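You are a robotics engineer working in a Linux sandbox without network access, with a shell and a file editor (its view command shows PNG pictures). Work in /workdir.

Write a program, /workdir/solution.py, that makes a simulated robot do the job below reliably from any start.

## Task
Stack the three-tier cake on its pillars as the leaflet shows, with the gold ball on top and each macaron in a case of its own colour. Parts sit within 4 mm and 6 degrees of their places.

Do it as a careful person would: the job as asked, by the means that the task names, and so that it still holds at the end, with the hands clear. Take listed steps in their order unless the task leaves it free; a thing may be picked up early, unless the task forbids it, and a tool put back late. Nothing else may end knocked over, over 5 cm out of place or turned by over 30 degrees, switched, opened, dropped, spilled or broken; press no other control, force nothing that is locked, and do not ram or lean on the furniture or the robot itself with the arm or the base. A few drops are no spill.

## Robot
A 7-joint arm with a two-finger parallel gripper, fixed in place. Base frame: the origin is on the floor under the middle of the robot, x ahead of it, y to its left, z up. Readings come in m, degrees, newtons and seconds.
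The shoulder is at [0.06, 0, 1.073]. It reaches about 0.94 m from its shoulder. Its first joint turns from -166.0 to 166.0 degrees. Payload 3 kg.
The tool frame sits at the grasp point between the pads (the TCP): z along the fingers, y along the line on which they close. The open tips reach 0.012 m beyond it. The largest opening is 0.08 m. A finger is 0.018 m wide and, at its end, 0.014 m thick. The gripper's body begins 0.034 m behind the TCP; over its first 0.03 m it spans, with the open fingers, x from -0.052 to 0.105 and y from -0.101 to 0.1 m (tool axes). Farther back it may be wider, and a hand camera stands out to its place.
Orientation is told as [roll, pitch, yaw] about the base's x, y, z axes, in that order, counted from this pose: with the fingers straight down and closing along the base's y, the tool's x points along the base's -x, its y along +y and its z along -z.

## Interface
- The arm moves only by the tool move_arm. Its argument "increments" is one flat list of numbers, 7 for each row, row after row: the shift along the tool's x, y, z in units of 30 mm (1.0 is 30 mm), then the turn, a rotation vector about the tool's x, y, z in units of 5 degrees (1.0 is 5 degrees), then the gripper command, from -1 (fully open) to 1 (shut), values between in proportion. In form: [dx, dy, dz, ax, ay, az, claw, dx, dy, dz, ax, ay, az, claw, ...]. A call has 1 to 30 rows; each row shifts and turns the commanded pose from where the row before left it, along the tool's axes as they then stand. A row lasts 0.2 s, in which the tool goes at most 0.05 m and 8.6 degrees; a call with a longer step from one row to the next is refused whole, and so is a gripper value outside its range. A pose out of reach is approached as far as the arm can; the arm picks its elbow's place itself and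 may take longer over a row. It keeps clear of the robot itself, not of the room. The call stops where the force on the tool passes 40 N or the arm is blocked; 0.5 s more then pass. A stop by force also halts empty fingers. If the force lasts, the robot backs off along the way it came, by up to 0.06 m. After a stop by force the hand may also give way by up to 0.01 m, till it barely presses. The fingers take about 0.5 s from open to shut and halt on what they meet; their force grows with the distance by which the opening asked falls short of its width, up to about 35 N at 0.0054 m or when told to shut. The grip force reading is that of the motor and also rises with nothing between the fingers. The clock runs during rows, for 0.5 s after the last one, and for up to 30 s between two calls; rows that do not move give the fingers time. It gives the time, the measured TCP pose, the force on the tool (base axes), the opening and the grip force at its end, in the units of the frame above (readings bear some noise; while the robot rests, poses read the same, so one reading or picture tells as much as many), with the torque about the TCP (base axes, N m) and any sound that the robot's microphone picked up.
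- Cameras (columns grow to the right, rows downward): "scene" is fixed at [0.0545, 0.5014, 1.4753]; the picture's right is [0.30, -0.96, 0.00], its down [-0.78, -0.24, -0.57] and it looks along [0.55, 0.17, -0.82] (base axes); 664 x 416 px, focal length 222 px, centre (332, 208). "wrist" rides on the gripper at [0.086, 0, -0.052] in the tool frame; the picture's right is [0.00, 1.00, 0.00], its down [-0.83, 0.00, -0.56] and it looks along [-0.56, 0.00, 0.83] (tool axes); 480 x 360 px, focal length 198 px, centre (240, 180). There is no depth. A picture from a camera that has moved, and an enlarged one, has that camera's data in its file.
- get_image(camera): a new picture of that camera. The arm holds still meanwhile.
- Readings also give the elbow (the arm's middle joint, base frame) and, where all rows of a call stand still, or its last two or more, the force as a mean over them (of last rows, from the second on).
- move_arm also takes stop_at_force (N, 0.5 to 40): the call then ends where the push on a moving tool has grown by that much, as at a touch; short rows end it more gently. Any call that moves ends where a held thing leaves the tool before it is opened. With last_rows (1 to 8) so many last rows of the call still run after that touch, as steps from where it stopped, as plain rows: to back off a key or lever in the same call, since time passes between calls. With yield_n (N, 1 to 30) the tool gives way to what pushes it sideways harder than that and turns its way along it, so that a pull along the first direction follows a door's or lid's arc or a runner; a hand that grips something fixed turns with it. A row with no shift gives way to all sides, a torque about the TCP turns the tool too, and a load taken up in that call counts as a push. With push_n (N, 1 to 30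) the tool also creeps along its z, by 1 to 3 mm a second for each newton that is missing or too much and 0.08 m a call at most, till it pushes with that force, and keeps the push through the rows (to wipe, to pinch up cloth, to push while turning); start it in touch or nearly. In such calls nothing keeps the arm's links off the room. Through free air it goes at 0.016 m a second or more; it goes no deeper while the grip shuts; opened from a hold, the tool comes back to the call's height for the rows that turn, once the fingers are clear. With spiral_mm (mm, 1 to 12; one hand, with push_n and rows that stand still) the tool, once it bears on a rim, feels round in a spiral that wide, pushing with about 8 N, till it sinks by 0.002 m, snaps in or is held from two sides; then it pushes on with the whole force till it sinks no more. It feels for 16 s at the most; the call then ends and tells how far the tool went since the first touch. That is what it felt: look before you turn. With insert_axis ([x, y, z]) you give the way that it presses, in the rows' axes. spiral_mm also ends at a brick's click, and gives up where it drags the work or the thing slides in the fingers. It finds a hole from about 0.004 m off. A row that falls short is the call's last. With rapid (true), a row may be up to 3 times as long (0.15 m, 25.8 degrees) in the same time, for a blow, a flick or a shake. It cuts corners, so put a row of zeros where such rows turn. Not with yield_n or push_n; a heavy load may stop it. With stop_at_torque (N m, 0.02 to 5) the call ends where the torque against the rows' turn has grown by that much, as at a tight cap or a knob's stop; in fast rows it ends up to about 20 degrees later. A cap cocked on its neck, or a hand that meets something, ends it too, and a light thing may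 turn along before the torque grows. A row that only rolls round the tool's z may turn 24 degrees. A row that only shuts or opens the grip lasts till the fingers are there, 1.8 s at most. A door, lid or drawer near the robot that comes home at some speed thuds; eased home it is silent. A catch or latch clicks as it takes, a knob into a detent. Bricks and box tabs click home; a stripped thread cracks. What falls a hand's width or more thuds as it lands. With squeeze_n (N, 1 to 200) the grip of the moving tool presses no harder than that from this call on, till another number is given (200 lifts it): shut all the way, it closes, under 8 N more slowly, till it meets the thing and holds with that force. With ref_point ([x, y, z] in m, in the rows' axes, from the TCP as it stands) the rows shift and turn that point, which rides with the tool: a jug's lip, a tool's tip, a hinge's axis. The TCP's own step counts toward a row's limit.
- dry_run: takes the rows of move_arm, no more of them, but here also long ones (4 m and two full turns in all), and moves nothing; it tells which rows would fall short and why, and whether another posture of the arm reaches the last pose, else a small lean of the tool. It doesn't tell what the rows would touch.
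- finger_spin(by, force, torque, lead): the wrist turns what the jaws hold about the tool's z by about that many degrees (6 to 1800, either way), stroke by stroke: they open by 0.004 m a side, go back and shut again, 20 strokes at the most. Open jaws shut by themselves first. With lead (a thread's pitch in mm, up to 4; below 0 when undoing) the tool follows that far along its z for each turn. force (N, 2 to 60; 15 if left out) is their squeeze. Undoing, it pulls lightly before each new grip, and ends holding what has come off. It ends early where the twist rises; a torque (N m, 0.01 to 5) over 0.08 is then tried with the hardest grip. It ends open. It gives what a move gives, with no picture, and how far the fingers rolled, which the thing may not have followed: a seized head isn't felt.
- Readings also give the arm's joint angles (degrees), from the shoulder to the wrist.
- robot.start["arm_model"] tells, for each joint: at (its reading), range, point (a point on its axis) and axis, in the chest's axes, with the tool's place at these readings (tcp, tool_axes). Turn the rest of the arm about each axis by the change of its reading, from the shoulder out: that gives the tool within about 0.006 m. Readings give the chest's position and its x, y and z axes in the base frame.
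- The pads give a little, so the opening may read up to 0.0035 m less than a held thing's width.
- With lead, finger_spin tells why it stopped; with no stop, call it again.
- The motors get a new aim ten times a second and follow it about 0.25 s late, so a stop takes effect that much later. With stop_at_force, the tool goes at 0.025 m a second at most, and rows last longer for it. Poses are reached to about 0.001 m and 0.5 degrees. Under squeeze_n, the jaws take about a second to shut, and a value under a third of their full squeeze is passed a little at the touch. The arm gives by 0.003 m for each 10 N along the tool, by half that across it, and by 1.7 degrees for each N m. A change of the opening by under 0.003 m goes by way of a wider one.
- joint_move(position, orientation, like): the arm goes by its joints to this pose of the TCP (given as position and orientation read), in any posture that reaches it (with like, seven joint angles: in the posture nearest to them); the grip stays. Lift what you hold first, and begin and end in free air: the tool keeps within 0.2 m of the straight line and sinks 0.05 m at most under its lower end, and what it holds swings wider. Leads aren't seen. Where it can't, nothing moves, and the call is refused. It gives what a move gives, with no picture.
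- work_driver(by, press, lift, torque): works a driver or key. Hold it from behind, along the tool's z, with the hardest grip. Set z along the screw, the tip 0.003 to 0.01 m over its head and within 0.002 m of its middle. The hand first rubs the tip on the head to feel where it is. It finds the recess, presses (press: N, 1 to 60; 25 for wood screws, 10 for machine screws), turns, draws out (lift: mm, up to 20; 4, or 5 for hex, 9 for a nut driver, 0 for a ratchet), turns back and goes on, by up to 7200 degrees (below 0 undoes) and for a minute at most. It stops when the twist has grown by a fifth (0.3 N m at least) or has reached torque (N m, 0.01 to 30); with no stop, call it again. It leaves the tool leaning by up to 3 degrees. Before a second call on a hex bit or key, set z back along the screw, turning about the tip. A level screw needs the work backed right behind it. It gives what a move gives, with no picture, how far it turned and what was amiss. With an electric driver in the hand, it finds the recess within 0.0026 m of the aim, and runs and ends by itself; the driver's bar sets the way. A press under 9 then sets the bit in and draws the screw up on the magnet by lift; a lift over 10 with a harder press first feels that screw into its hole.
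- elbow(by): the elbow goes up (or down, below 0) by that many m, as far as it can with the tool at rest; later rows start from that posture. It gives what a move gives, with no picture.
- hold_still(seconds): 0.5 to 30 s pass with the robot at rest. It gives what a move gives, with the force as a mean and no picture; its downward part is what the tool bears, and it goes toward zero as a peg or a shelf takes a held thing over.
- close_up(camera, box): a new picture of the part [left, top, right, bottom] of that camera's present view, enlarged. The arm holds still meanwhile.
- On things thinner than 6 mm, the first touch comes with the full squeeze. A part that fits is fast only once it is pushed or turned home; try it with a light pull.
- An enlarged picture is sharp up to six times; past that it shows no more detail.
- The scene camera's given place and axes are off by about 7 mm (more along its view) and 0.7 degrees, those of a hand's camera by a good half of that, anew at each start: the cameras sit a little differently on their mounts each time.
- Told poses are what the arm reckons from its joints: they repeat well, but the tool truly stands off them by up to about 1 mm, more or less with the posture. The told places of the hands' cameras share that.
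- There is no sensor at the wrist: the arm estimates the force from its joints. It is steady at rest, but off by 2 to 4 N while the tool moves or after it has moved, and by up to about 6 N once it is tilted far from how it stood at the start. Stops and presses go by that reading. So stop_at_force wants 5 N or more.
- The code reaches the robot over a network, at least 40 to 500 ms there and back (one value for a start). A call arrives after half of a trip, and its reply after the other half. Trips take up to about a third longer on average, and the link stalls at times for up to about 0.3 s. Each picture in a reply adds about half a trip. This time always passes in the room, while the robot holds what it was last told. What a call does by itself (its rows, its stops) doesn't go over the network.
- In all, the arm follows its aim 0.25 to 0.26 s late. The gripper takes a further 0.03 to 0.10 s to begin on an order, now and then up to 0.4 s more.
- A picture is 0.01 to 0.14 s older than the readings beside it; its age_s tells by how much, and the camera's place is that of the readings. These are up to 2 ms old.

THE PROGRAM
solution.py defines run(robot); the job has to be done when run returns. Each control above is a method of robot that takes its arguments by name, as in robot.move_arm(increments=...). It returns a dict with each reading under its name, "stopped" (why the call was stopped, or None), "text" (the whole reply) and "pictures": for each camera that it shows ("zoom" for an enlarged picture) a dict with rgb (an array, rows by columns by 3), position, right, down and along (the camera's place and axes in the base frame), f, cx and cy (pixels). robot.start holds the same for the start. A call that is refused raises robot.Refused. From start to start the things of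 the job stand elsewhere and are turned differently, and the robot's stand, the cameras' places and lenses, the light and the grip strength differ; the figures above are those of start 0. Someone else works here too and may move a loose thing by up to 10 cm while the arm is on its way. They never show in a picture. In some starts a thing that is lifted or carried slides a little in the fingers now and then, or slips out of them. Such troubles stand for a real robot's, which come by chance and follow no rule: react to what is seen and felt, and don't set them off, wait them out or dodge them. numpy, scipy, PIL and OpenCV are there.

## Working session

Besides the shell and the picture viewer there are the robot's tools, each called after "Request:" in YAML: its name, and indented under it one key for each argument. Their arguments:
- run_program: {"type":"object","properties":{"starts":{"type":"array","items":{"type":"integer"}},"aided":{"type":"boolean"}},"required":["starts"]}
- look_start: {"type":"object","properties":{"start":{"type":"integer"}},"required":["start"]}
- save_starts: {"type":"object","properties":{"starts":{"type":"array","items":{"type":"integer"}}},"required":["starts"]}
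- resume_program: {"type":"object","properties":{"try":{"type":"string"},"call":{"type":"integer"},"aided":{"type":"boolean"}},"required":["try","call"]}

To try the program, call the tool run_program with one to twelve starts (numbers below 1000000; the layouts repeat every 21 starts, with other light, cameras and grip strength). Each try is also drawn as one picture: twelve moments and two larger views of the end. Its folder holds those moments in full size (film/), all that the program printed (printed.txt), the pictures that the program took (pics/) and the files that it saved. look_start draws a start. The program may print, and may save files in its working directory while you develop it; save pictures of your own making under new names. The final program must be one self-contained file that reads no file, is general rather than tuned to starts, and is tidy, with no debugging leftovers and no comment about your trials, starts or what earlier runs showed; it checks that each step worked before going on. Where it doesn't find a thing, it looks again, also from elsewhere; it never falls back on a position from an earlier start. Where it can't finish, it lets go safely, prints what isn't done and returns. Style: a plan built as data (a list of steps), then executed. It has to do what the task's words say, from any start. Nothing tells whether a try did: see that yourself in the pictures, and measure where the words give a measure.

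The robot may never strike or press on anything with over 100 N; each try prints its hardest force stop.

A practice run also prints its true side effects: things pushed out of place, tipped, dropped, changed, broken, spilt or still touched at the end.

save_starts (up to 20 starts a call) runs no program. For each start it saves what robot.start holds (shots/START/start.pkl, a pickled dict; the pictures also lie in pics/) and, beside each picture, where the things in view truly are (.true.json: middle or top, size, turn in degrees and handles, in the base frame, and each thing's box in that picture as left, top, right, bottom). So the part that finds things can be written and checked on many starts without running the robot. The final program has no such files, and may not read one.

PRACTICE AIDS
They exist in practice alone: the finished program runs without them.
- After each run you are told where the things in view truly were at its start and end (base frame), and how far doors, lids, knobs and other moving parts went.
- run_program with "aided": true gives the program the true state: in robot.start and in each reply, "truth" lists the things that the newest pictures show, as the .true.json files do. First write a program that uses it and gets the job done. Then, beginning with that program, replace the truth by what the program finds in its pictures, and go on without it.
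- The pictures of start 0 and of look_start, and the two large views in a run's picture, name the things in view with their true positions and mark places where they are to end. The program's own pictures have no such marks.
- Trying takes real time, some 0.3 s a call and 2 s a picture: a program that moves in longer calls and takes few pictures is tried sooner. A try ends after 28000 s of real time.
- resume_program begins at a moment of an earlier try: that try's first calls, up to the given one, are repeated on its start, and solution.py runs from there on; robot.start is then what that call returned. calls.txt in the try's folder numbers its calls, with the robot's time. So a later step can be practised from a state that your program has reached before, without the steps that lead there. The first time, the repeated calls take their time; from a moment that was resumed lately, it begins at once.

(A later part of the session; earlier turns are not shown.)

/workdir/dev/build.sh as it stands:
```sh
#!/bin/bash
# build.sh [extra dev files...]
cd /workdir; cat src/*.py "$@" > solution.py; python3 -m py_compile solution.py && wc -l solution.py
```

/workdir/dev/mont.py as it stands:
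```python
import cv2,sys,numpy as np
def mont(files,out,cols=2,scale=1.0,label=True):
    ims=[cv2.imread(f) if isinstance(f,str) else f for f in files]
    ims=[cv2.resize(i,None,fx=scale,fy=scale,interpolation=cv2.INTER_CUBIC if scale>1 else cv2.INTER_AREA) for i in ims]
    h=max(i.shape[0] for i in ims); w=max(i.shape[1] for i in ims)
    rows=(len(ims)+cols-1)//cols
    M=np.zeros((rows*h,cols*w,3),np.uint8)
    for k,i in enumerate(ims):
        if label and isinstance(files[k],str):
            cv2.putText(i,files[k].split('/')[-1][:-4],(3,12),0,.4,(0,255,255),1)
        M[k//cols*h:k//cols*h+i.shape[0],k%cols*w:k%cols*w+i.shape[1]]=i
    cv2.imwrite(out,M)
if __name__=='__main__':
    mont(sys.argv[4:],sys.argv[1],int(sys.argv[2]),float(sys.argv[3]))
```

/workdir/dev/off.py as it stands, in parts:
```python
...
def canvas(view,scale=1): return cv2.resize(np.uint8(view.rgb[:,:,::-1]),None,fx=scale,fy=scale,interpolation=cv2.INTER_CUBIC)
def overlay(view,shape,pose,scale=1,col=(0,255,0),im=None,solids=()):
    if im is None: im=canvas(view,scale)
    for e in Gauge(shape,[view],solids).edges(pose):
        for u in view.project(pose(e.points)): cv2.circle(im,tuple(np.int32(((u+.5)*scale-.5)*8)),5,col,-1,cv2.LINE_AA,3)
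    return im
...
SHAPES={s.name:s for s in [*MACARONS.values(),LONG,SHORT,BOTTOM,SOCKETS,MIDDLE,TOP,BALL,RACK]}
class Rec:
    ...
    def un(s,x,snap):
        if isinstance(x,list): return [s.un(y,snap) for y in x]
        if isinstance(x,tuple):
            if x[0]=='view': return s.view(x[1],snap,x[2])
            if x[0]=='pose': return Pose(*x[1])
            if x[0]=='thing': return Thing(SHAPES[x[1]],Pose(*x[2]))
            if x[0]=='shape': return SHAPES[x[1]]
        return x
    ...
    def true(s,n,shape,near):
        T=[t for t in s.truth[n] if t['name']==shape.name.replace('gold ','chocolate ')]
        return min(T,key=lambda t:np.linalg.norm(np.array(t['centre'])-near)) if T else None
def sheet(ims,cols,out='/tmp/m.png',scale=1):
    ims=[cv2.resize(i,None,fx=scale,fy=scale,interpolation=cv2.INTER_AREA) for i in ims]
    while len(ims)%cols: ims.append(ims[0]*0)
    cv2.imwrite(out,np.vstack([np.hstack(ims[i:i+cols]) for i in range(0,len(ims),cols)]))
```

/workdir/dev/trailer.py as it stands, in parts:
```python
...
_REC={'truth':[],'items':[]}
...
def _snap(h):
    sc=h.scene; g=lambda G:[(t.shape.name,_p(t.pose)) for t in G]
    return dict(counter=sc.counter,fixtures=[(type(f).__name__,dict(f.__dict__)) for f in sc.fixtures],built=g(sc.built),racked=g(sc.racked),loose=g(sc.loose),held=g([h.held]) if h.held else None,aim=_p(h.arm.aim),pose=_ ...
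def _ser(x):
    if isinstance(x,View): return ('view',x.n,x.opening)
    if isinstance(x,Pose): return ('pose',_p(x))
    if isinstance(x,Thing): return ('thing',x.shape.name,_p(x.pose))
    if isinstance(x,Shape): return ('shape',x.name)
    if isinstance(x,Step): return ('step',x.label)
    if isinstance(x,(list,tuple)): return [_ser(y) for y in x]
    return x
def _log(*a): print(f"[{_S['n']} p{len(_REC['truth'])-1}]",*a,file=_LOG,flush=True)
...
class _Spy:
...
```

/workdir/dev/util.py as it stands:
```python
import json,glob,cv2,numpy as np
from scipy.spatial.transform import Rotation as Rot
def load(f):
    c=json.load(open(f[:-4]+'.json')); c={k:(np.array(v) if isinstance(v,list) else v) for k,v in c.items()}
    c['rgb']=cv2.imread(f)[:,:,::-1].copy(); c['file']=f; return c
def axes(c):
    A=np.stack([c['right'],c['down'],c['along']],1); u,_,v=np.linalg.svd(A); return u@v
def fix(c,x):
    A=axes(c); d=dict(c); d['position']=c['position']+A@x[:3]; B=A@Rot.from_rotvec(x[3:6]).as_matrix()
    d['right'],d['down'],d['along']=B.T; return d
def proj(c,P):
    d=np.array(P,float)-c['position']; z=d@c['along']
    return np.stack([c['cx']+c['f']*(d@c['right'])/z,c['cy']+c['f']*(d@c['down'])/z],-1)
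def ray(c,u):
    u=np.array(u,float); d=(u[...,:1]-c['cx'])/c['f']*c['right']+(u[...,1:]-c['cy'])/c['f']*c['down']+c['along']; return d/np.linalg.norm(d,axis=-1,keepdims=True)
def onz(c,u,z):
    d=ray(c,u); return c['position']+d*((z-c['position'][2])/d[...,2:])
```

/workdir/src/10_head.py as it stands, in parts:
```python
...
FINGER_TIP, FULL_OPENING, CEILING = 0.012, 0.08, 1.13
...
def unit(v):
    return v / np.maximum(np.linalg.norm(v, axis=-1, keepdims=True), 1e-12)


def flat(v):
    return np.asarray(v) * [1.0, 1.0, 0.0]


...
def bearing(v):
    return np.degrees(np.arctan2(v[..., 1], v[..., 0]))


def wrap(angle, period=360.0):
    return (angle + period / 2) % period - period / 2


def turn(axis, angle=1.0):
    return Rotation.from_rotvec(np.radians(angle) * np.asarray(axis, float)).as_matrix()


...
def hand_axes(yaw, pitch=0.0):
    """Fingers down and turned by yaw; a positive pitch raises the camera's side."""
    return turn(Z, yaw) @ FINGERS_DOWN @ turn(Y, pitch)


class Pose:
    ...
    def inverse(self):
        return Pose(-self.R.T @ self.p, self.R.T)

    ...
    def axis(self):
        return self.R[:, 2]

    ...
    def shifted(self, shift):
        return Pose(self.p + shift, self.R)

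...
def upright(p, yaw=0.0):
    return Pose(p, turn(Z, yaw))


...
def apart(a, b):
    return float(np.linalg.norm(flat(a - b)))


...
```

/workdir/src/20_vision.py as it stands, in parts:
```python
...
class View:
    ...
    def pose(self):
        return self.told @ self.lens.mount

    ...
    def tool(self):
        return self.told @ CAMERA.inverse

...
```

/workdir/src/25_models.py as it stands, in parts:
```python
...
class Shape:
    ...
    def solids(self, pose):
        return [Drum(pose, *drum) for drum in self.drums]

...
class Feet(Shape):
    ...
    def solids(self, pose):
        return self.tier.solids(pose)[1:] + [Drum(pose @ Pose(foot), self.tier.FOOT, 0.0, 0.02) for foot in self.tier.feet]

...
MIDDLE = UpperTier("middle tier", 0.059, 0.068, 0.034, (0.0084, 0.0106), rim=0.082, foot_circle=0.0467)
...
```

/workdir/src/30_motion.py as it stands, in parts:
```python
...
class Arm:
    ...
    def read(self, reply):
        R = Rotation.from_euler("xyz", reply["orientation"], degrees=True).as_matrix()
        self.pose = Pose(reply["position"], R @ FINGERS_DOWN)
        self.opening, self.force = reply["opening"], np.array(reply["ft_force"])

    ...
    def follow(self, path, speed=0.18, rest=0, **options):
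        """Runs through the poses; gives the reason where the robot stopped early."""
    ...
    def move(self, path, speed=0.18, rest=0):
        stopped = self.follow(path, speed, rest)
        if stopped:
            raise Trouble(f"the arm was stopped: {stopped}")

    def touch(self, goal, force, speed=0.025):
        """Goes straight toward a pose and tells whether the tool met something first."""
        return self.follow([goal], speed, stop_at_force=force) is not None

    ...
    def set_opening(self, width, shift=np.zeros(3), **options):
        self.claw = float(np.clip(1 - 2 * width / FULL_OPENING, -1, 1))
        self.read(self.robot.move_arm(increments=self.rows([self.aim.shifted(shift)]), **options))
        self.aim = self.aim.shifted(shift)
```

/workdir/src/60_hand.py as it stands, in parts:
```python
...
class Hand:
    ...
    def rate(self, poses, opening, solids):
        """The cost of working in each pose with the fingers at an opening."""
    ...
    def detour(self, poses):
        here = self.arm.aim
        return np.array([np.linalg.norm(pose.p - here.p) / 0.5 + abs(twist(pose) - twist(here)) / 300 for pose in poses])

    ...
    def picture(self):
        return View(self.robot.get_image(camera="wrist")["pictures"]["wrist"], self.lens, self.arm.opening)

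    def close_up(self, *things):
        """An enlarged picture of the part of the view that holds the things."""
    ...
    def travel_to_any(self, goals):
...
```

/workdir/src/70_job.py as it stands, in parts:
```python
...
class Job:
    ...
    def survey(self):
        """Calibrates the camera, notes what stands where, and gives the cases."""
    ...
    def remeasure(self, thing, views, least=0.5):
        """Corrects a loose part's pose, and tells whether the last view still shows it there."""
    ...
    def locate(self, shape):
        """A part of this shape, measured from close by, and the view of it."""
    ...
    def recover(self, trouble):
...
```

```bash
cd /workdir; for s in 0 3 5; do echo "--- $s"; grep -v "remeasure\|survey\|loose \|moved" runs/013_start$s/log.txt | sed 's/^\[[0-9]* //; s/ F \[[^]]*\] T \[[^]]*\]//; s/; the commanded.*//; s/\([0-9]\)\.0\b/\1/g' | cut -c1-110 | awk '{printf "%s%s", ($2=="=="?"\n":" | "), $0}' | sed 's/p[0-9]*\] //g; s/\[0\.\([0-9]*\), 0\.\([0-9]*\), 0\.\([0-9]*\)\]/\1 \2 \3/g; s/open //g; s/grip /g/g'; echo; done; grep "lifted\|shut\|\] open" runs/013_start3/log.txt | head -3
```

```text
--- 0
 | travel TROUBLE NoWay there is no clear way to the next pose
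== middle tier 18 0.012 | touch False off [ 0.7 -0.1  1.2] w 7.8 | 12.1 gNone F None T None (127 736 774, -84, 0) | shut 6.2 gNone F None T None (128 742 776, -89, 2) | lifted 6.2 gNone F None T None (129 742 805, -89, 2) | held 6.2 gNone F None T None (129 742 805, -89, 2) | down 6.2 gNone F None T None (129 742 776, -88, 3) | let go 11.7 gNone F None T None (125 741 774, -88, 0) | away 11.3 gNone F None T None (126 741 774, -88, 0)
== middle tier 22 0.012 | touch False off [0.7 0.2 1.3] w 9 | 13.3 gNone F None T None (125 741 774, -88, 0) | shut 6.2 gNone F None T None (128 746 779, -92, 6) | lifted 6.2 gNone F None T None (129 746 808, -92, 6) | held 6.2 gNone F None T None (129 746 808, -92, 6) | down 6.2 gNone F None T None (129 745 779, -92, 7) | let go 12.9 gNone F None T None (127 746 774, -91, 0) | away 12.9 gNone F None T None (127 746 774, -91, 0)
== middle tier 26 0.012 | touch False off [ 0.6 -0.1  1.5] w 10.3 | 14.4 gNone F None T None (125 747 774, -91, 0) | shut 6.6 gNone F None T None (128 743 783, -89, 10) | lifted 6.6 gNone F None T None (128 743 814, -89, 11) | held 6.6 gNone F None T None (128 742 814, -89, 11) | down 4.7 gNone F None T None (126 74 781, -86, 9) | let go 14.4 gNone F None T None (119 744 774, -87, 0) | away 14.4 gNone F None T None (119 743 774, -87, 0)
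== middle tier 14 0.012 |    stopped: stopped in row 9: the force on the tool changed by as much as was asked | touch True off [ 0.2 -1.1  6.5] w 6.7 | 10.9 gNone F None T None (119 745 774, -87, 0) | shut 3.9 gNone F None T None (124 745 774, -91, 0) | lifted 5.1 gNone F None T None (125 746 786, -92, 12) | held 5.1 gNone F None T None (125 746 786, -92, 12) | down 3.5 gNone F None T None (124 746 774, -91, 0) | let go 11.3 gNone F None T None (122 749 774, -91, 0) | away 10.9 gNone F None T None (122 748 774, -91, 0)
== middle tier 22 0.0105 | touch False off [0.1 0.3 0.8] w 8.3 | 12.1 gNone F None T None (122 749 774, -91, 0) | shut 7.4 gNone F None T None (123 747 775, -92, 1) | lifted 7.4 gNone F None T None (124 748 805, -92, 1) | held 7.4 gNone F None T None (124 748 805, -92, 1) | down 7.4 gNone F None T None (123 748 775, -91, 1) | let go 12.5 gNone F None T None (121 75 774, -91, 0) | away 12.1 gNone F None T None (121 749 774, -92, 0)
== top tier 14 0.0105 | touch False off [-0.1  0.7  2.7] w 6.3 | 9.7 gNone F None T None (029 561 77, -46, 0) | shut 4.7 gNone F None T None (029 566 771, -42, 1) | lifted 4.7 gNone F None T None (03 564 798, -42, 1) | held 4.7 gNone F None T None (03 565 798, -42, 1) | down 4.7 gNone F None T None (029 565 771, -42, 1) | let go 10.9 gNone F None T None (031 563 77, -43, 0) | away 10.9 gNone F None T None (031 563 77, -43, 0)
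== top tier 18 0.0105 | touch False off [-0.7 -0.3  1.2] w 7.2 | 10.9 gNone F None T None (031 563 77, -43, 0) | shut 5.5 gNone F None T None (03 566 773, -41, 4) | lifted 5.5 gNone F None T None (03 566 802, -41, 5) | held 5.1 gNone F None T None (03 566 802, -41, 5) | down 5.1 gNone F None T None (03 566 773, -41, 4) | let go 14.4 gNone F None T None (033 564 77, -41, 0) | away 11.3 gNone F None T None (032 564 77, -41, 0)
--- 3
 | travel TROUBLE NoWay there is no clear way to the next pose | travel TROUBLE NoWay there is no clear way to the next pose | travel TROUBLE NoWay there is no clear way to the next pose | travel TROUBLE NoWay there is no clear way to the next pose
== middle tier 18 0.012 | touch False off [-0.4  0.4  1.5] w 7.8 | 11.8 gNone F None T None (352 565 774, -59, 0) | shut 6.2 gNone F None T None (351 565 776, -60, 2) | lifted 6.2 gNone F None T None (35 564 805, -60, 3) | held 6.2 gNone F None T None (35 564 805, -60, 3) | down 6.2 gNone F None T None (35 564 777, -61, 3) | let go 11.5 gNone F None T None (35 56 774, -63, 0) | away 11.5 gNone F None T None (35 56 774, -63, 0)
== middle tier 22 0.012 | touch False off [-0.6  0.4  1.5] w 9 | 13.3 gNone F None T None (351 56 774, -63, 0) | shut 6.5 gNone F None T None (348 559 78, -65, 7) | lifted 6.5 gNone F None T None (348 559 809, -65, 7) | held 6.5 gNone F None T None (348 559 809, -65, 7) | down 6.2 gNone F None T None (347 56 78, -65, 7) | let go 12.4 gNone F None T None (348 556 774, -67, 0) | away 12.7 gNone F None T None (349 556 774, -67, 0)
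== middle tier 26 0.012 | touch False off [-0.9  0.7  1.3] w 10.3 | 14.3 gNone F None T None (349 556 774, -67, 0) | shut 6.2 gNone F None T None (344 555 784, -70, 12) | lifted 6.2 gNone F None T None (344 555 814, -70, 12) | held 6.2 gNone F None T None (344 555 814, -70, 12) | down 6.2 gNone F None T None (344 556 784, -69, 12) | let go 14.3 gNone F None T None (347 551 774, -71, 0) | away 14.3 gNone F None T None (347 551 774, -71, 0)
== middle tier 14 0.012 |    stopped: stopped in row 9: the force on the tool changed by as much as was asked | touch True off [-0.8  0.3  6.9] w 6.7 | 10.9 gNone F None T None (348 549 774, -70, 0) | shut 3.4 gNone F None T None (35 554 775, -67, 1) | lifted 4.7 gNone F None T None (35 554 785, -67, 13) | held 4.7 gNone F None T None (35 554 785, -67, 13) | down 3.4 gNone F None T None (35 555 774, -67, 0) | let go 10.9 gNone F None T None (353 551 774, -67, 0) | away 10.9 gNone F None T None (353 551 774, -67, 0)
== middle tier 22 0.0105 | touch False off [0.2 0.5 0.6] w 8.3 | 12.7 gNone F None T None (353 551 774, -67, 0) | shut 6.2 gNone F None T None (357 557 781, -62, 7) | lifted 6.2 gNone F None T None (357 557 812, -62, 7) | held 6.2 gNone F None T None (356 557 812, -62, 7) | down 5.9 gNone F None T None (356 557 782, -62, 7) | let go 12.7 gNone F None T None (357 554 774, -63, 0) | away 12.7 gNone F None T None (357 554 774, -63, 0)
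== top tier 14 0.0105 |    stopped: stopped in row 9: the force on the tool changed by as much as was asked | touch True off [-0.4  0.4  3.5] w 6.3 | 10.2 gNone F None T None (203 452 77, -130, 0) | shut 5 gNone F None T None (203 455 771, -127, 1) | lifted 5 gNone F None T None (204 456 801, -127, 1) | held 5 gNone F None T None (204 455 801, -127, 1) | down 5 gNone F None T None (203 455 772, -127, 2) | let go 9.9 gNone F None T None (203 453 77, -128, 0) | away 9.9 gNone F None T None (203 453 77, -128, 0)
== top tier 18 0.0105 | touch False off [-0.3  0.1  1.7] w 7.2 | 11.2 gNone F None T None (204 452 77, -128, 0) | shut 6.2 gNone F None T None (204 455 773, -126, 4) | lifted 6.2 gNone F None T None (205 454 801, -126, 4) | held 6.2 gNone F None T None (205 455 801, -126, 4) | down 6.2 gNone F None T None (204 455 773, -127, 4) | let go 10.9 gNone F None T None (205 453 771, -127, 1) | away 10.9 gNone F None T None (203 455 837, -127, 1)
--- 5
 | travel TROUBLE NoWay there is no clear way to the next pose
== middle tier 18 0.012 | touch False off [ 0.7 -0.2  1.2] w 7.8 | 11.5 gNone F None T None (139 72 774, -39, 0) | shut 6.4 gNone F None T None (139 713 776, -34, 2) | lifted 6.4 gNone F None T None (138 715 784, -35, 11) | held 6.4 gNone F None T None (138 715 784, -35, 10) | down 4.2 gNone F None T None (14 715 777, -35, 4) | let go 11.9 gNone F None T None (135 718 774, -35, 0) | away 11.5 gNone F None T None (137 717 774, -36, 0)
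== middle tier 22 0.012 | touch False off [0.  0.4 0.8] w 9 | 13 gNone F None T None (136 717 774, -36, 0) | shut 6.4 gNone F None T None (137 71 779, -32, 6) | lifted 6.4 gNone F None T None (137 71 81, -32, 6) | held 6.4 gNone F None T None (137 71 809, -32, 6) | down 6.4 gNone F None T None (137 71 779, -32, 6) | let go 12.5 gNone F None T None (135 712 774, -32, 0) | away 12.6 gNone F None T None (135 712 774, -32, 0)
== middle tier 26 0.012 | touch False off [0.3 0.1 1.7] w 10.3 | 14.5 gNone F None T None (134 713 774, -32, 0) | shut 7.3 gNone F None T None (138 712 782, -33, 9) | lifted 7.3 gNone F None T None (138 713 814, -33, 9) | held 7.3 gNone F None T None (138 713 813, -33, 9) | down 7.4 gNone F None T None (137 712 782, -33, 8) | let go 14.8 gNone F None T None (133 715 774, -33, 0) | away 14.8 gNone F None T None (133 715 774, -33, 0)
== middle tier 14 0.012 |    stopped: stopped in row 9: the force on the tool changed by as much as was asked | touch True off [ 0.7 -0.8  5.7] w 6.7 | 10.6 gNone F None T None (132 716 774, -33, 0) | shut 3.8 gNone F None T None (135 717 774, -36, 0) | lifted 5 gNone F None T None (137 717 785, -36, 13) | held 5 gNone F None T None (137 717 785, -36, 13) | down 3.6 gNone F None T None (137 718 774, -36, 0) | let go 11 gNone F None T None (135 72 774, -37, 0) | away 10.9 gNone F None T None (135 72 774, -37, 0)
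== middle tier 22 0.0105 |    stopped: stopped in row 5: the force on the tool passed its limit at 55 N (the readings are from after | TROUBLE the arm was stopped: stopped in row 5: the force on the tool passed its limit at 55 N (the readin
== top tier 14 0.0105 | touch False off [-0.   0.4  1.4] w 6.3 | 10.3 gNone F None T None (009 588 77, 11, 0) | shut 4.3 gNone F None T None (007 588 771, 11, 1) | lifted 4.3 gNone F None T None (007 587 799, 11, 1) | held 4.2 gNone F None T None (007 587 798, 11, 1) | down 4.2 gNone F None T None (006 588 771, 11, 1) | let go 10.4 gNone F None T None (01 588 77, 11, 0) | away 10.3 gNone F None T None (009 588 77, 11, 0)
== top tier 18 0.0105 | touch False off [0.3 0.6 0.4] w 7.2 | 11 gNone F None T None (011 588 77, 11, 0) | shut 5 gNone F None T None (009 588 773, 11, 4) | lifted 5 gNone F None T None (009 588 801, 11, 4) | held 5 gNone F None T None (009 588 801, 11, 4) | down 5 gNone F None T None (009 588 773, 11, 4) | let go 12.6 gNone F None T None (013 587 77, 10, 0) | away 11.8 gNone F None T None (009 589 831, 11, 9)
[55 p18] open open 11.8 grip None F None T None ([0.352, 0.565, 0.774], -59.0, 0)
[57 p19] shut open 6.2 grip None F None T None ([0.351, 0.565, 0.776], -60.0, 2)
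[59 p20] lifted open 6.2 grip None F None T None ([0.35, 0.564, 0.805], -60.0, 3)
```

```bash
cd /workdir; python3 - <<'E'
exec(open('/workdir/dev/off.py').read())
for s in (0,3,5):
    r=Rec(f'runs/013_start{s}'); row={}
    for it in r.items:
        if it['name'] in('open','shut'):
            sh=SHAPES[it['args'][1][1]]; n=it['args'][0][1]; tool=Pose(*it['before']['pose'])
            t=r.true(n,sh,tool.p); c=np.array(t['centre'])
            y=tool.R[:,1]*np.sign(tool.R[:,1]@(tool.p-c))
            row[it['name']]=(round(wrap(bearing(y)-t['yaw'],90),1), round(wrap(bearing(tool.p-c)-t['yaw'],90),1),round(apart(tool.p,c)*1e3,1),round(tool.p[2]*1e3,1))
            if it['name']=='shut': print(s,sh.name[:3],row)
E
grep -o "grip[ 0-9.]*\[.*" runs/007_start3/printed.txt | head -0; grep -n "op 0.00[0-9]* [0-9]" runs/007_start3/printed.txt | cut -c1-150 | head -12; grep -h "^    \[" runs/007_start3/printed.txt | cut -c1-120| head -30
```

```text
0 mid {'open': (np.float64(-15.4), np.float64(-14.9), 83.5, np.float64(769.6)), 'shut': (np.float64(-10.4), np.float64(-14.0), 82.1, np.float64(769.6))}
0 mid {'open': (np.float64(-14.7), np.float64(-14.2), 84.4, np.float64(768.8)), 'shut': (np.float64(-10.6), np.float64(-14.3), 81.7, np.float64(767.3))}
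0 mid {'open': (np.float64(-30.3), np.float64(-30.1), 85.2, np.float64(768.3)), 'shut': (np.float64(-32.4), np.float64(-30.9), 80.4, np.float64(766.1))}
0 mid {'open': (np.float64(29.7), np.float64(29.4), 84.1, np.float64(775.3)), 'shut': (np.float64(33.9), np.float64(30.1), 81.2, np.float64(775.8))}
0 mid {'open': (np.float64(44.5), np.float64(44.9), 83.4, np.float64(770.1)), 'shut': (np.float64(-44.5), np.float64(-44.0), 81.5, np.float64(769.8))}
0 top {'open': (np.float64(15.9), np.float64(14.6), 59.2, np.float64(772.1)), 'shut': (np.float64(12.4), np.float64(14.7), 56.7, np.float64(772.2))}
0 top {'open': (np.float64(13.0), np.float64(12.9), 59.4, np.float64(770.2)), 'shut': (np.float64(11.1), np.float64(12.9), 56.9, np.float64(769.8))}
3 mid {'open': (np.float64(29.7), np.float64(29.8), 83.1, np.float64(769.4)), 'shut': (np.float64(30.8), np.float64(30.0), 81.9, np.float64(769.4))}
3 mid {'open': (np.float64(30.2), np.float64(30.5), 84.1, np.float64(768.5)), 'shut': (np.float64(32.3), np.float64(30.9), 80.7, np.float64(767.5))}
3 mid {'open': (np.float64(30.6), np.float64(30.3), 84.1, np.float64(767.3)), 'shut': (np.float64(33.5), np.float64(30.6), 79.0, np.float64(765.3))}
3 mid {'open': (np.float64(14.3), np.float64(14.2), 84.2, np.float64(775.0)), 'shut': (np.float64(11.3), np.float64(14.1), 81.5, np.float64(775.4))}
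3 mid {'open': (np.float64(15.1), np.float64(14.8), 83.6, np.float64(769.2)), 'shut': (np.float64(10.2), np.float64(14.6), 81.0, np.float64(769.0))}
3 top {'open': (np.float64(-4.8), np.float64(-5.0), 59.5, np.float64(772.4)), 'shut': (np.float64(-7.8), np.float64(-6.0), 57.3, np.float64(772.4))}
3 top {'open': (np.float64(-22.2), np.float64(-22.3), 59.7, np.float64(770.1)), 'shut': (np.float64(-23.6), np.float64(-22.6), 57.4, np.float64(769.9))}
5 mid {'open': (np.float64(15.7), np.float64(16.1), 82.9, np.float64(770.1)), 'shut': (np.float64(10.7), np.float64(16.0), 80.8, np.float64(769.9))}
5 mid {'open': (np.float64(15.5), np.float64(16.2), 84.1, np.float64(769.2)), 'shut': (np.float64(11.6), np.float64(16.4), 80.9, np.float64(767.8))}
5 mid {'open': (np.float64(0.4), np.float64(1.2), 84.2, np.float64(769.0)), 'shut': (np.float64(1.5), np.float64(1.1), 79.6, np.float64(767.6))}
5 mid {'open': (np.float64(-14.4), np.float64(-13.5), 84.0, np.float64(775.4)), 'shut': (np.float64(-11.3), np.float64(-13.1), 81.1, np.float64(776.1))}
5 top {'open': (np.float64(-11.0), np.float64(-11.6), 59.9, np.float64(771.5)), 'shut': (np.float64(-11.2), np.float64(-12.1), 57.6, np.float64(772.0))}
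5 top {'open': (np.float64(-11.0), np.float64(-12.3), 59.6, np.float64(770.1)), 'shut': (np.float64(-11.1), np.float64(-11.9), 57.2, np.float64(770.0))}
8:go [0.1439 0.4632 0.7715] err mm [-0.2 -0.  -0.3] deg 0.2 None F [-0.1, 0.2, 0.9] T [0.06, 0.17, 0.04] op 0.0043 45.2 q [55.8, 27.9, 24.8, 134.5, -6
11:go [0.1437 0.4632 0.8113] err mm [ 0.4 -0.2  0.4] deg 0.0 None F [1.2, -0.8, -2.0] T [0.23, 0.26, -0.03] op 0.0043 45.2 q [53.2, 21.3, 28.3, 137.1,
14:go [0.1441 0.463  0.7717] err mm [-0.4  0.   0.3] deg 0.0 None F [1.4, 1.6, -1.9] T [-0.08, 0.27, 0.03] op 0.0043 45.7 q [55.8, 27.8, 24.8, 134.6, 
25:go [0.273  0.5934 0.7715] err mm [-0.2  0.4  0.2] deg 0.61 None F [0.1, -0.2, -0.4] T [0.2, 0.38, -0.06] op 0.005 45.0 q [55.4, 44.3, 19.9, 102.6, 
28:go [0.2729 0.5939 0.812 ] err mm [-0.1 -0.1 -0.5] deg 0.55 None F [0.3, -0.2, -4.4] T [0.2, 0.56, 0.04] op 0.005 45.3 q [54.5, 39.6, 21.5, 104.2, -
31:go [0.2728 0.5938 0.7715] err mm [-0.7  0.4  0.3] deg 0.1 None F [-0.4, 0.7, -3.6] T [0.24, 0.53, 0.15] op 0.005 44.9 q [56.0, 44.3, 19.6, 102.4, -
    [1.7, 1.1, 0.0] [-0.08, 0.31, 0.01] 0.0143 [([0.202, 0.453, 0.77], -130.0, 0)]
    [-0.7, 1.1, 0.6] [-0.16, 0.1, -0.07] 0.0143 [([0.203, 0.453, 0.77], -131.0, 0)]
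    [0.9, -0.2, -0.3] [0.06, 0.27, 0.04] 0.0043 [([0.2, 0.451, 0.776], -133.0, 8)]
    [1.5, 0.3, -2.5] [0.11, 0.26, -0.12] 0.0043 [([0.2, 0.451, 0.816], -133.0, 8)]
    [0.9, -0.7, -1.4] [0.14, 0.26, -0.03] 0.0043 [([0.2, 0.451, 0.816], -133.0, 8)]
    [1.1, -1.5, 0.8] [0.29, 0.24, 0.05] 0.0143 [([0.351, 0.565, 0.774], -59.0, 0)]
    [0.7, 0.4, 0.1] [-0.13, 0.2, 0.12] 0.0143 [([0.351, 0.565, 0.774], -59.0, 0)]
    [-0.6, 0.1, 0.2] [0.22, 0.39, -0.09] 0.005 [([0.351, 0.573, 0.782], -55.0, 6)]
    [0.4, 0.8, -5.2] [0.13, 0.55, 0.02] 0.005 [([0.351, 0.573, 0.822], -55.0, 7)]
    [0.7, 0.2, -4.9] [0.16, 0.6, 0.03] 0.005 [([0.351, 0.573, 0.822], -55.0, 7)]
```

```bash
cd /workdir
cat > /tmp/explore.py <<'E'

def run(robot):
    robot=_Spy(robot)
    job=Job(robot); job.survey(); sc=job.scene; h=job.hand; arm=job.arm
    def tr(shape):
        t=[t for t in _S['last']['truth'] if t['name']==shape.name]
        return t[0] if t else None
    def st(thing):
        t=tr(thing.shape); return f"o{arm.opening*1e3:.1f} g{_S['last'].get('grip_force')} z{t['centre'][2]*1e3:.0f} t{t['tilt']}"
    def shot(tag,thing):
        v=h.picture(); _REC['items'].append(dict(name=tag,args=_ser([v,thing]),before=_snap(h)))
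    shape=MIDDLE
    for lean,depth,soft,phase in ((22,.012,0,11.25),(26,.012,10,11.25),(30,.012,10,11.25),(26,.012,0,11.25),(22,.012,10,11.25),(22,.012,0,0),(34,.011,10,11.25)):
        L_=[f'== {lean} {depth} {soft} {phase}']
        try:
            thing,view=job.locate(shape)
            th=np.radians(lean); L=depth/np.cos(th); w=min(.003/np.cos(th)+L*np.tan(th),.003*np.cos(th)+.016*np.sin(th))+(.0018 if not phase else 0)
            def g(side):
                axes=turn(X,-lean)@hand_axes(side); A=np.array([0,shape.rim-.003,shape.RIM_TOP])
                return Pose(A+w/2*np.cross(axes[:,2],-X)+(L-FINGER_TIP)*axes[:,2],axes)
            hands=[thing.pose@upright(np.zeros(3),y+phase)@g(s) for y in np.arange(0,360,22.5) for s in (0,180)]
            c=h.rate([x.shifted(.002*unit(flat(x.p-thing.pose.p))+.002*Z) for x in hands],w,sc.solids(thing))+.3*h.detour(hands)
            hover=h.travel_to_any([hands[k].shifted(.07*Z) for k in np.argsort(c)[:5]])
            grip=thing.pose.inverse@hover.shifted(-.07*Z)
            arm.set_opening(w+.004,squeeze_n=200)
            job.remeasure(thing,[view,h.close_up(thing)],.4)
            goal=thing.pose@grip; out=unit(flat(goal.p-thing.pose.p)); back=.016*Z+(.016*np.tan(th)-.003)*out
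            arm.move([goal.shifted(.054*Z+back),goal.shifted(back+.01*Z)],.08)
            s1=arm.follow([goal.shifted(back),goal],.012,stop_at_force=9.); arm.move([arm.aim],rest=2)
            L_.append(f'touch {bool(s1)} {(arm.pose.p-goal.p)[2]*1e3:.1f} w{w*1e3:.1f}')
            shot('open',thing); base=arm.aim
            if soft:
                arm.set_opening(0.,squeeze_n=soft); L_.append('soft '+st(thing))
                arm.follow([base.shifted(.003*Z)],.02,rest=1); L_.append('up3 '+st(thing))
            arm.set_opening(0.,squeeze_n=200); L_.append('shut '+st(thing))
            s1=arm.follow([base.shifted(.016*Z)],.03,rest=4); L_.append('lift '+st(thing)); shot('lifted',thing)
            z0=tr(shape)['centre'][2]
            for q in (32,29,26,23,20,17,14):
                arm.follow([arm.aim],rest=6,squeeze_n=q); L_.append(f'{q}: '+st(thing))
                if tr(shape)['centre'][2]<z0-.004: break
            arm.touch(base,12.)
            arm.set_opening(w+.005); L_.append('free '+st(thing))
            arm.follow([arm.aim.shifted(back),arm.aim.shifted(.054*Z+back)],.04); L_.append('away '+st(thing))
            arm.set_opening(.08)
        except Trouble as e:
            L_.append(f'TROUBLE {e}'); job.recover(e)
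        _log(' | '.join(L_))
    _pk.dump(_REC,open('rec.pkl','wb'))
E
dev/build.sh dev/trailer.py /tmp/explore.py
```

```text
1692 solution.py
```

Request:
run_program:
  starts: [3,5]
  aided: true

```text
start 3: the program ran to its end; ended at 335 s after 211 calls; force stops 0; side effects: none; picture: runs/014_start3/film.png
truly, at the start (base frame, m): middle tier middle [0.351, 0.565, 0.774], turned -59.0 degrees; top tier middle [0.202, 0.453, 0.77], turned -130.0 degrees; long pillar middle [0.755, 0.245, 0.801], turned 137.0 degrees; long pillar middle [0.789, 0.214, 0.801], turned 137.0 degrees; long pillar middle [0.822, 0.183, 0.801], turned 137.0 degrees; long pillar middle [0.856, 0.152, 0.801], turned 137.0 degrees; short pillar middle [0.718, 0.206, 0.792], turned 137.0 degrees; short pillar middle [0.752, 0.175, 0.792], turned 137.0 degrees; short pillar middle [0.786, 0.143, 0.792], turned 137.0 degrees; short pillar middle [0.819, 0.112, 0.792], turned 137.0 degrees; chocolate ball middle [0.776, 0.393, 0.751], turned 27.0 degrees; teal macaron middle [0.595, 0.13, 0.757], turned -176.0 degrees; yellow macaron middle [0.782, 0.056, 0.756], turned 50.0 degrees; pink macaron middle [0.734, -0.074, 0.752], turned 120.0 degrees; teal macaron middle [0.659, -0.002, 0.757], turned -162.0 degrees; yellow macaron middle [0.713, 0.038, 0.757], turned 127.0 degrees
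truly, at the end (base frame, m): middle tier middle [0.38, 0.557, 0.774], turned -59.0 degrees; top tier middle [0.202, 0.453, 0.77], turned -130.0 degrees; long pillar middle [0.755, 0.245, 0.801], turned 137.0 degrees; long pillar middle [0.789, 0.214, 0.801], turned 137.0 degrees; long pillar middle [0.822, 0.183, 0.801], turned 137.0 degrees; long pillar middle [0.856, 0.152, 0.801], turned 137.0 degrees; short pillar middle [0.718, 0.206, 0.792], turned 137.0 degrees; short pillar middle [0.752, 0.175, 0.792], turned 137.0 degrees; short pillar middle [0.786, 0.143, 0.792], turned 137.0 degrees; short pillar middle [0.819, 0.112, 0.792], turned 137.0 degrees; chocolate ball middle [0.776, 0.393, 0.751], turned 27.0 degrees; teal macaron middle [0.595, 0.13, 0.757], turned -176.0 degrees; yellow macaron middle [0.782, 0.056, 0.756], turned 50.0 degrees; pink macaron middle [0.734, -0.074, 0.752], turned 120.0 degrees; teal macaron middle [0.659, -0.002, 0.757], turned -162.0 degrees; yellow macaron middle [0.713, 0.038, 0.757], turned 127.0 degrees

start 5: the program ran to its end; ended at 344 s after 206 calls; force stops 0; side effects: none; picture: runs/014_start5/film.png
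truly, at the start (base frame, m): middle tier middle [0.139, 0.72, 0.774], turned -39.0 degrees; top tier middle [0.006, 0.588, 0.77], turned 12.0 degrees; long pillar middle [0.569, 0.374, 0.801], turned 135.0 degrees; long pillar middle [0.602, 0.342, 0.801], turned 135.0 degrees; long pillar middle [0.634, 0.309, 0.801], turned 135.0 degrees; long pillar middle [0.667, 0.276, 0.801], turned 135.0 degrees; short pillar middle [0.531, 0.336, 0.792], turned 135.0 degrees; short pillar middle [0.564, 0.303, 0.792], turned 135.0 degrees; short pillar middle [0.596, 0.271, 0.792], turned 135.0 degrees; short pillar middle [0.629, 0.238, 0.792], turned 135.0 degrees; chocolate ball middle [0.582, 0.224, 0.751], turned 10.0 degrees; teal macaron middle [0.75, 0.399, 0.752], turned 50.0 degrees; yellow macaron middle [0.36, 0.214, 0.755], turned 143.0 degrees; pink macaron middle [0.741, 0.165, 0.752], turned 39.0 degrees; teal macaron middle [0.437, 0.272, 0.757], turned 97.0 degrees; yellow macaron middle [0.803, 0.346, 0.752], turned -111.0 degrees
truly, at the end (base frame, m): middle tier middle [0.084, 0.776, 0.774], turned -36.0 degrees; top tier middle [0.006, 0.588, 0.77], turned 12.0 degrees; long pillar middle [0.569, 0.374, 0.801], turned 135.0 degrees; long pillar middle [0.602, 0.342, 0.801], turned 135.0 degrees; long pillar middle [0.634, 0.309, 0.801], turned 135.0 degrees; long pillar middle [0.667, 0.276, 0.801], turned 135.0 degrees; short pillar middle [0.531, 0.336, 0.792], turned 135.0 degrees; short pillar middle [0.564, 0.303, 0.792], turned 135.0 degrees; short pillar middle [0.596, 0.271, 0.792], turned 135.0 degrees; short pillar middle [0.629, 0.238, 0.792], turned 135.0 degrees; chocolate ball middle [0.582, 0.224, 0.751], turned 10.0 degrees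; teal macaron middle [0.75, 0.399, 0.752], turned 50.0 degrees; yellow macaron middle [0.36, 0.214, 0.755], turned 143.0 degrees; pink macaron middle [0.741, 0.165, 0.752], turned 39.0 degrees; teal macaron middle [0.437, 0.272, 0.757], turned 97.0 degrees; yellow macaron middle [0.803, 0.346, 0.752], turned -111.0 degrees
```

```bash
cd /workdir; for s in 3 5; do echo "--- $s"; grep "==\|stopped" runs/014_start$s/log.txt | cut -c1-420; done
```

```text
--- 3
[63 p19] == 22 0.012 0 11.25 | touch False 1.6 w8.5 | shut o6.2 g44.3 z781 t7 | lift o6.2 g45.0 z796 t7 | 32: o5.9 g25.2 z779 t5 | free o13.3 g0.2 z774 t0 | away o13.3 g0.0 z774 t0
[88 p24] == 26 0.012 10 11.25 | touch False 1.6 w9.7 | soft o9.6 g21.3 z774 t0 | up3 o9.6 g21.7 z774 t0 | shut o9.3 g45.1 z774 t0 | lift o9.3 g45.0 z788 t0 | 32: o9.3 g27.5 z788 t0 | 29: o9.3 g28.1 z788 t0 | 26: o9.3 g28.1 z788 t0 | 23: o10.5 g22.9 z780 t6 | free o15.5 g0.8 z774 t0 | away o15.5 g0.0 z774 t0
[115 p29] == 30 0.012 10 11.25 | touch False 1.9 w10.6 | soft o10.2 g12.1 z775 t1 | up3 o10.2 g11.7 z775 t1 | shut o9.9 g41.5 z775 t1 | lift o9.9 g41.4 z788 t1 | 32: o9.9 g27.5 z788 t1 | 29: o9.9 g27.9 z788 t1 | 26: o9.9 g27.0 z788 t1 | 23: o9.9 g22.8 z789 t1 | 20: o9.9 g23.1 z789 t1 | 17: o11.2 g18.0 z780 t6 | free o17.7 g2.2 z774 t0 | away o15.8 g0.0 z774 t0
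[132 p34]    stopped: stopped in row 6: the force on the tool changed by as much as was asked; the commanded pose now lies on the ro [2.4, -1.4, 1.0]
[135 p34] == 26 0.012 0 11.25 | touch False 1.6 w9.7 | shut o6.5 g44.7 z784 t10 | lift o6.5 g45.2 z801 t11 | 32: o6.5 g26.3 z778 t4 | free o14.6 g0.0 z774 t0 | away o14.6 g0.0 z774 t0
[145 p37]    stopped: stopped in row 13: the force on the tool changed by as much as was asked; the commanded pose now lies on the r [0.5, 0.7, 1.6]
[151 p38]    stopped: stopped in row 7: the held thing left the tool; the commanded pose is now the measured one [1.0, -0.2, -1.1]
[160 p39]    stopped: stopped in row 6: the force on the tool changed by as much as was asked; the commanded pose now lies on the ro [1.2, 1.2, 2.9]
[163 p39] == 22 0.012 10 11.25 | touch True 1.4 w8.5 | soft o7.7 g25.0 z776 t2 | up3 o8.1 g26.3 z774 t0 | shut o8.1 g26.3 z774 t0 | lift o0.0 g0.1 z774 t0 | 32: o0.0 g0.2 z774 t0 | 29: o0.0 g0.0 z774 t0 | 26: o0.0 g0.2 z774 t0 | 23: o0.0 g0.1 z774 t0 | 20: o0.0 g0.0 z774 t0 | 17: o0.0 g0.0 z774 t0 | 14: o0.0 g0.1 z774 t0 | free o13.0 g0.0 z774 t0 | away o13.0 g0.1 z774 t0
[186 p44] == 22 0.012 0 0 | touch False 1.3 w10.3 | shut o6.8 g45.5 z780 t6 | lift o6.8 g45.4 z795 t7 | 32: o7.1 g27.9 z795 t7 | 29: o7.1 g28.1 z794 t7 | 26: o7.1 g27.6 z794 t6 | 23: o8.4 g22.0 z778 t5 | free o15.2 g1.5 z774 t0 | away o14.9 g0.0 z774 t0
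[211 p49] == 34 0.011 10 11.25 | touch False 1.5 w11.4 | soft o11.2 g12.2 z774 t0 | up3 o11.2 g11.7 z774 t0 | shut o10.5 g38.3 z774 t0 | lift o10.5 g38.1 z789 t1 | 32: o10.9 g27.7 z789 t1 | 29: o10.9 g27.8 z789 t1 | 26: o10.9 g28.2 z789 t1 | 23: o11.8 g21.9 z780 t6 | free o16.1 g0.1 z774 t0 | away o16.1 g0.2 z774 t0
--- 5
[65 p19] == 22 0.012 0 11.25 | touch False 1.1 w8.5 | shut o6.5 g29.2 z779 t6 | lift o6.4 g29.0 z795 t6 | 32: o6.4 g28.9 z795 t6 | 29: o6.5 g28.6 z793 t5 | 26: o5.3 g28.8 z778 t4 | free o13.4 g0.1 z774 t0 | away o13.4 g0.0 z774 t0
[93 p24] == 26 0.012 10 11.25 | touch False 0.3 w9.7 | soft o0.0 g0.0 z774 t0 | up3 o0.0 g0.0 z774 t0 | shut o0.0 g0.1 z774 t0 | lift o0.0 g0.0 z774 t0 | 32: o0.0 g0.1 z774 t0 | 29: o0.0 g0.1 z774 t0 | 26: o0.0 g0.1 z774 t0 | 23: o0.0 g0.0 z774 t0 | 20: o0.0 g0.1 z774 t0 | 17: o0.0 g0.0 z774 t0 | 14: o0.0 g0.0 z774 t0 | free o15.0 g0.2 z774 t0 | away o15.0 g0.0 z774 t0
[123 p31] == 30 0.012 10 11.25 | touch False 1.2 w10.6 | soft o10.0 g8.3 z775 t1 | up3 o10.1 g8.7 z774 t0 | shut o9.7 g28.7 z774 t0 | lift o9.7 g28.9 z789 t1 | 32: o9.7 g28.9 z789 t1 | 29: o9.7 g29.0 z789 t1 | 26: o9.7 g29.2 z789 t1 | 23: o9.7 g29.1 z789 t1 | 20: o11.0 g19.3 z779 t6 | free o16.6 g1.0 z774 t0 | away o15.8 g0.0 z774 t0
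[144 p36]    stopped: stopped in row 6: the force on the tool changed by as much as was asked; the commanded pose now lies on the ro [-1.8, -1.3, 1.3]
[147 p36] == 26 0.012 0 11.25 | touch False 0.9 w9.7 | shut o6.4 g29.4 z783 t9 | lift o6.4 g28.9 z800 t10 | 32: o6.4 g29.0 z800 t10 | 29: o6.4 g28.9 z800 t10 | 26: o6.4 g28.8 z800 t10 | 23: o6.4 g29.0 z800 t10 | 20: o5.2 g16.7 z777 t4 | free o14.6 g0.1 z774 t0 | away o14.6 g0.1 z774 t0
[157 p39]    stopped: stopped in row 13: the force on the tool changed by as much as was asked; the commanded pose now lies on the r [-1.1, -0.1, 2.0]
[172 p41]    stopped: stopped in row 5: the force on the tool changed by as much as was asked; the commanded pose now lies on the ro [-1.2, -0.3, 3.8]
[175 p41] == 22 0.012 10 11.25 | touch True 1.2 w8.5 | soft o8.0 g12.2 z774 t0 | up3 o8.2 g12.0 z774 t0 | shut o8.2 g12.0 z774 t0 | lift o8.9 g29.3 z780 t7 | 32: o8.8 g28.7 z780 t6 | 29: o8.8 g28.8 z780 t6 | 26: o8.8 g28.9 z780 t6 | 23: o8.8 g29.1 z780 t6 | 20: o3.6 g16.8 z776 t3 | 17: o3.6 g16.6 z776 t3 | 14: o3.6 g16.7 z776 t3 | free o14.0 g0.0 z774 t0 | away o14.0 g0.1 z774 t0
[199 p46] == 22 0.012 0 0 | touch False 0.6 w10.3 | shut o7.6 g29.0 z775 t1 | lift o7.6 g28.9 z789 t1 | 32: o7.7 g28.9 z789 t1 | 29: o7.7 g28.7 z789 t1 | 26: o7.7 g29.4 z789 t1 | 23: o7.7 g28.5 z788 t0 | 20: o9.0 g18.2 z780 t6 | free o15.2 g0.2 z774 t0 | away o14.9 g0.1 z774 t0
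[206 p48] == 34 0.011 10 11.25 | TROUBLE there is no clear way to the next pose
```

```bash
cd /workdir
python3 - <<'E'
exec(open('/workdir/dev/off.py').read())
ims=[]
for d,ks in (('runs/014_start5',(4,5)),('runs/014_start3',(4,5)),('runs/013_start0',(-9,-7))):
    r=Rec(d); its=[it for it in r.items if it['name'] in('open','lifted')] if '014' in d else [it for it in r.items if it['name'] in('open','lifted')][-2:]
    for it in ([its[k] for k in ks] if '014' in d else its):
        v,th=r.un(it['args'],it['before']); print(it['name'],v.f,v.opening)
        ims.append(overlay(v,th.shape,th.pose,2) if it['name']=='open' else canvas(v,2))
sheet(ims,2,scale=.8)
E
```

```text
open 198.1 0.0146
lifted 198.1 0.0097
open 198.1 0.0143
lifted 198.1 0.0099
open 198.1 0.0109
lifted 198.1 0.0055
```

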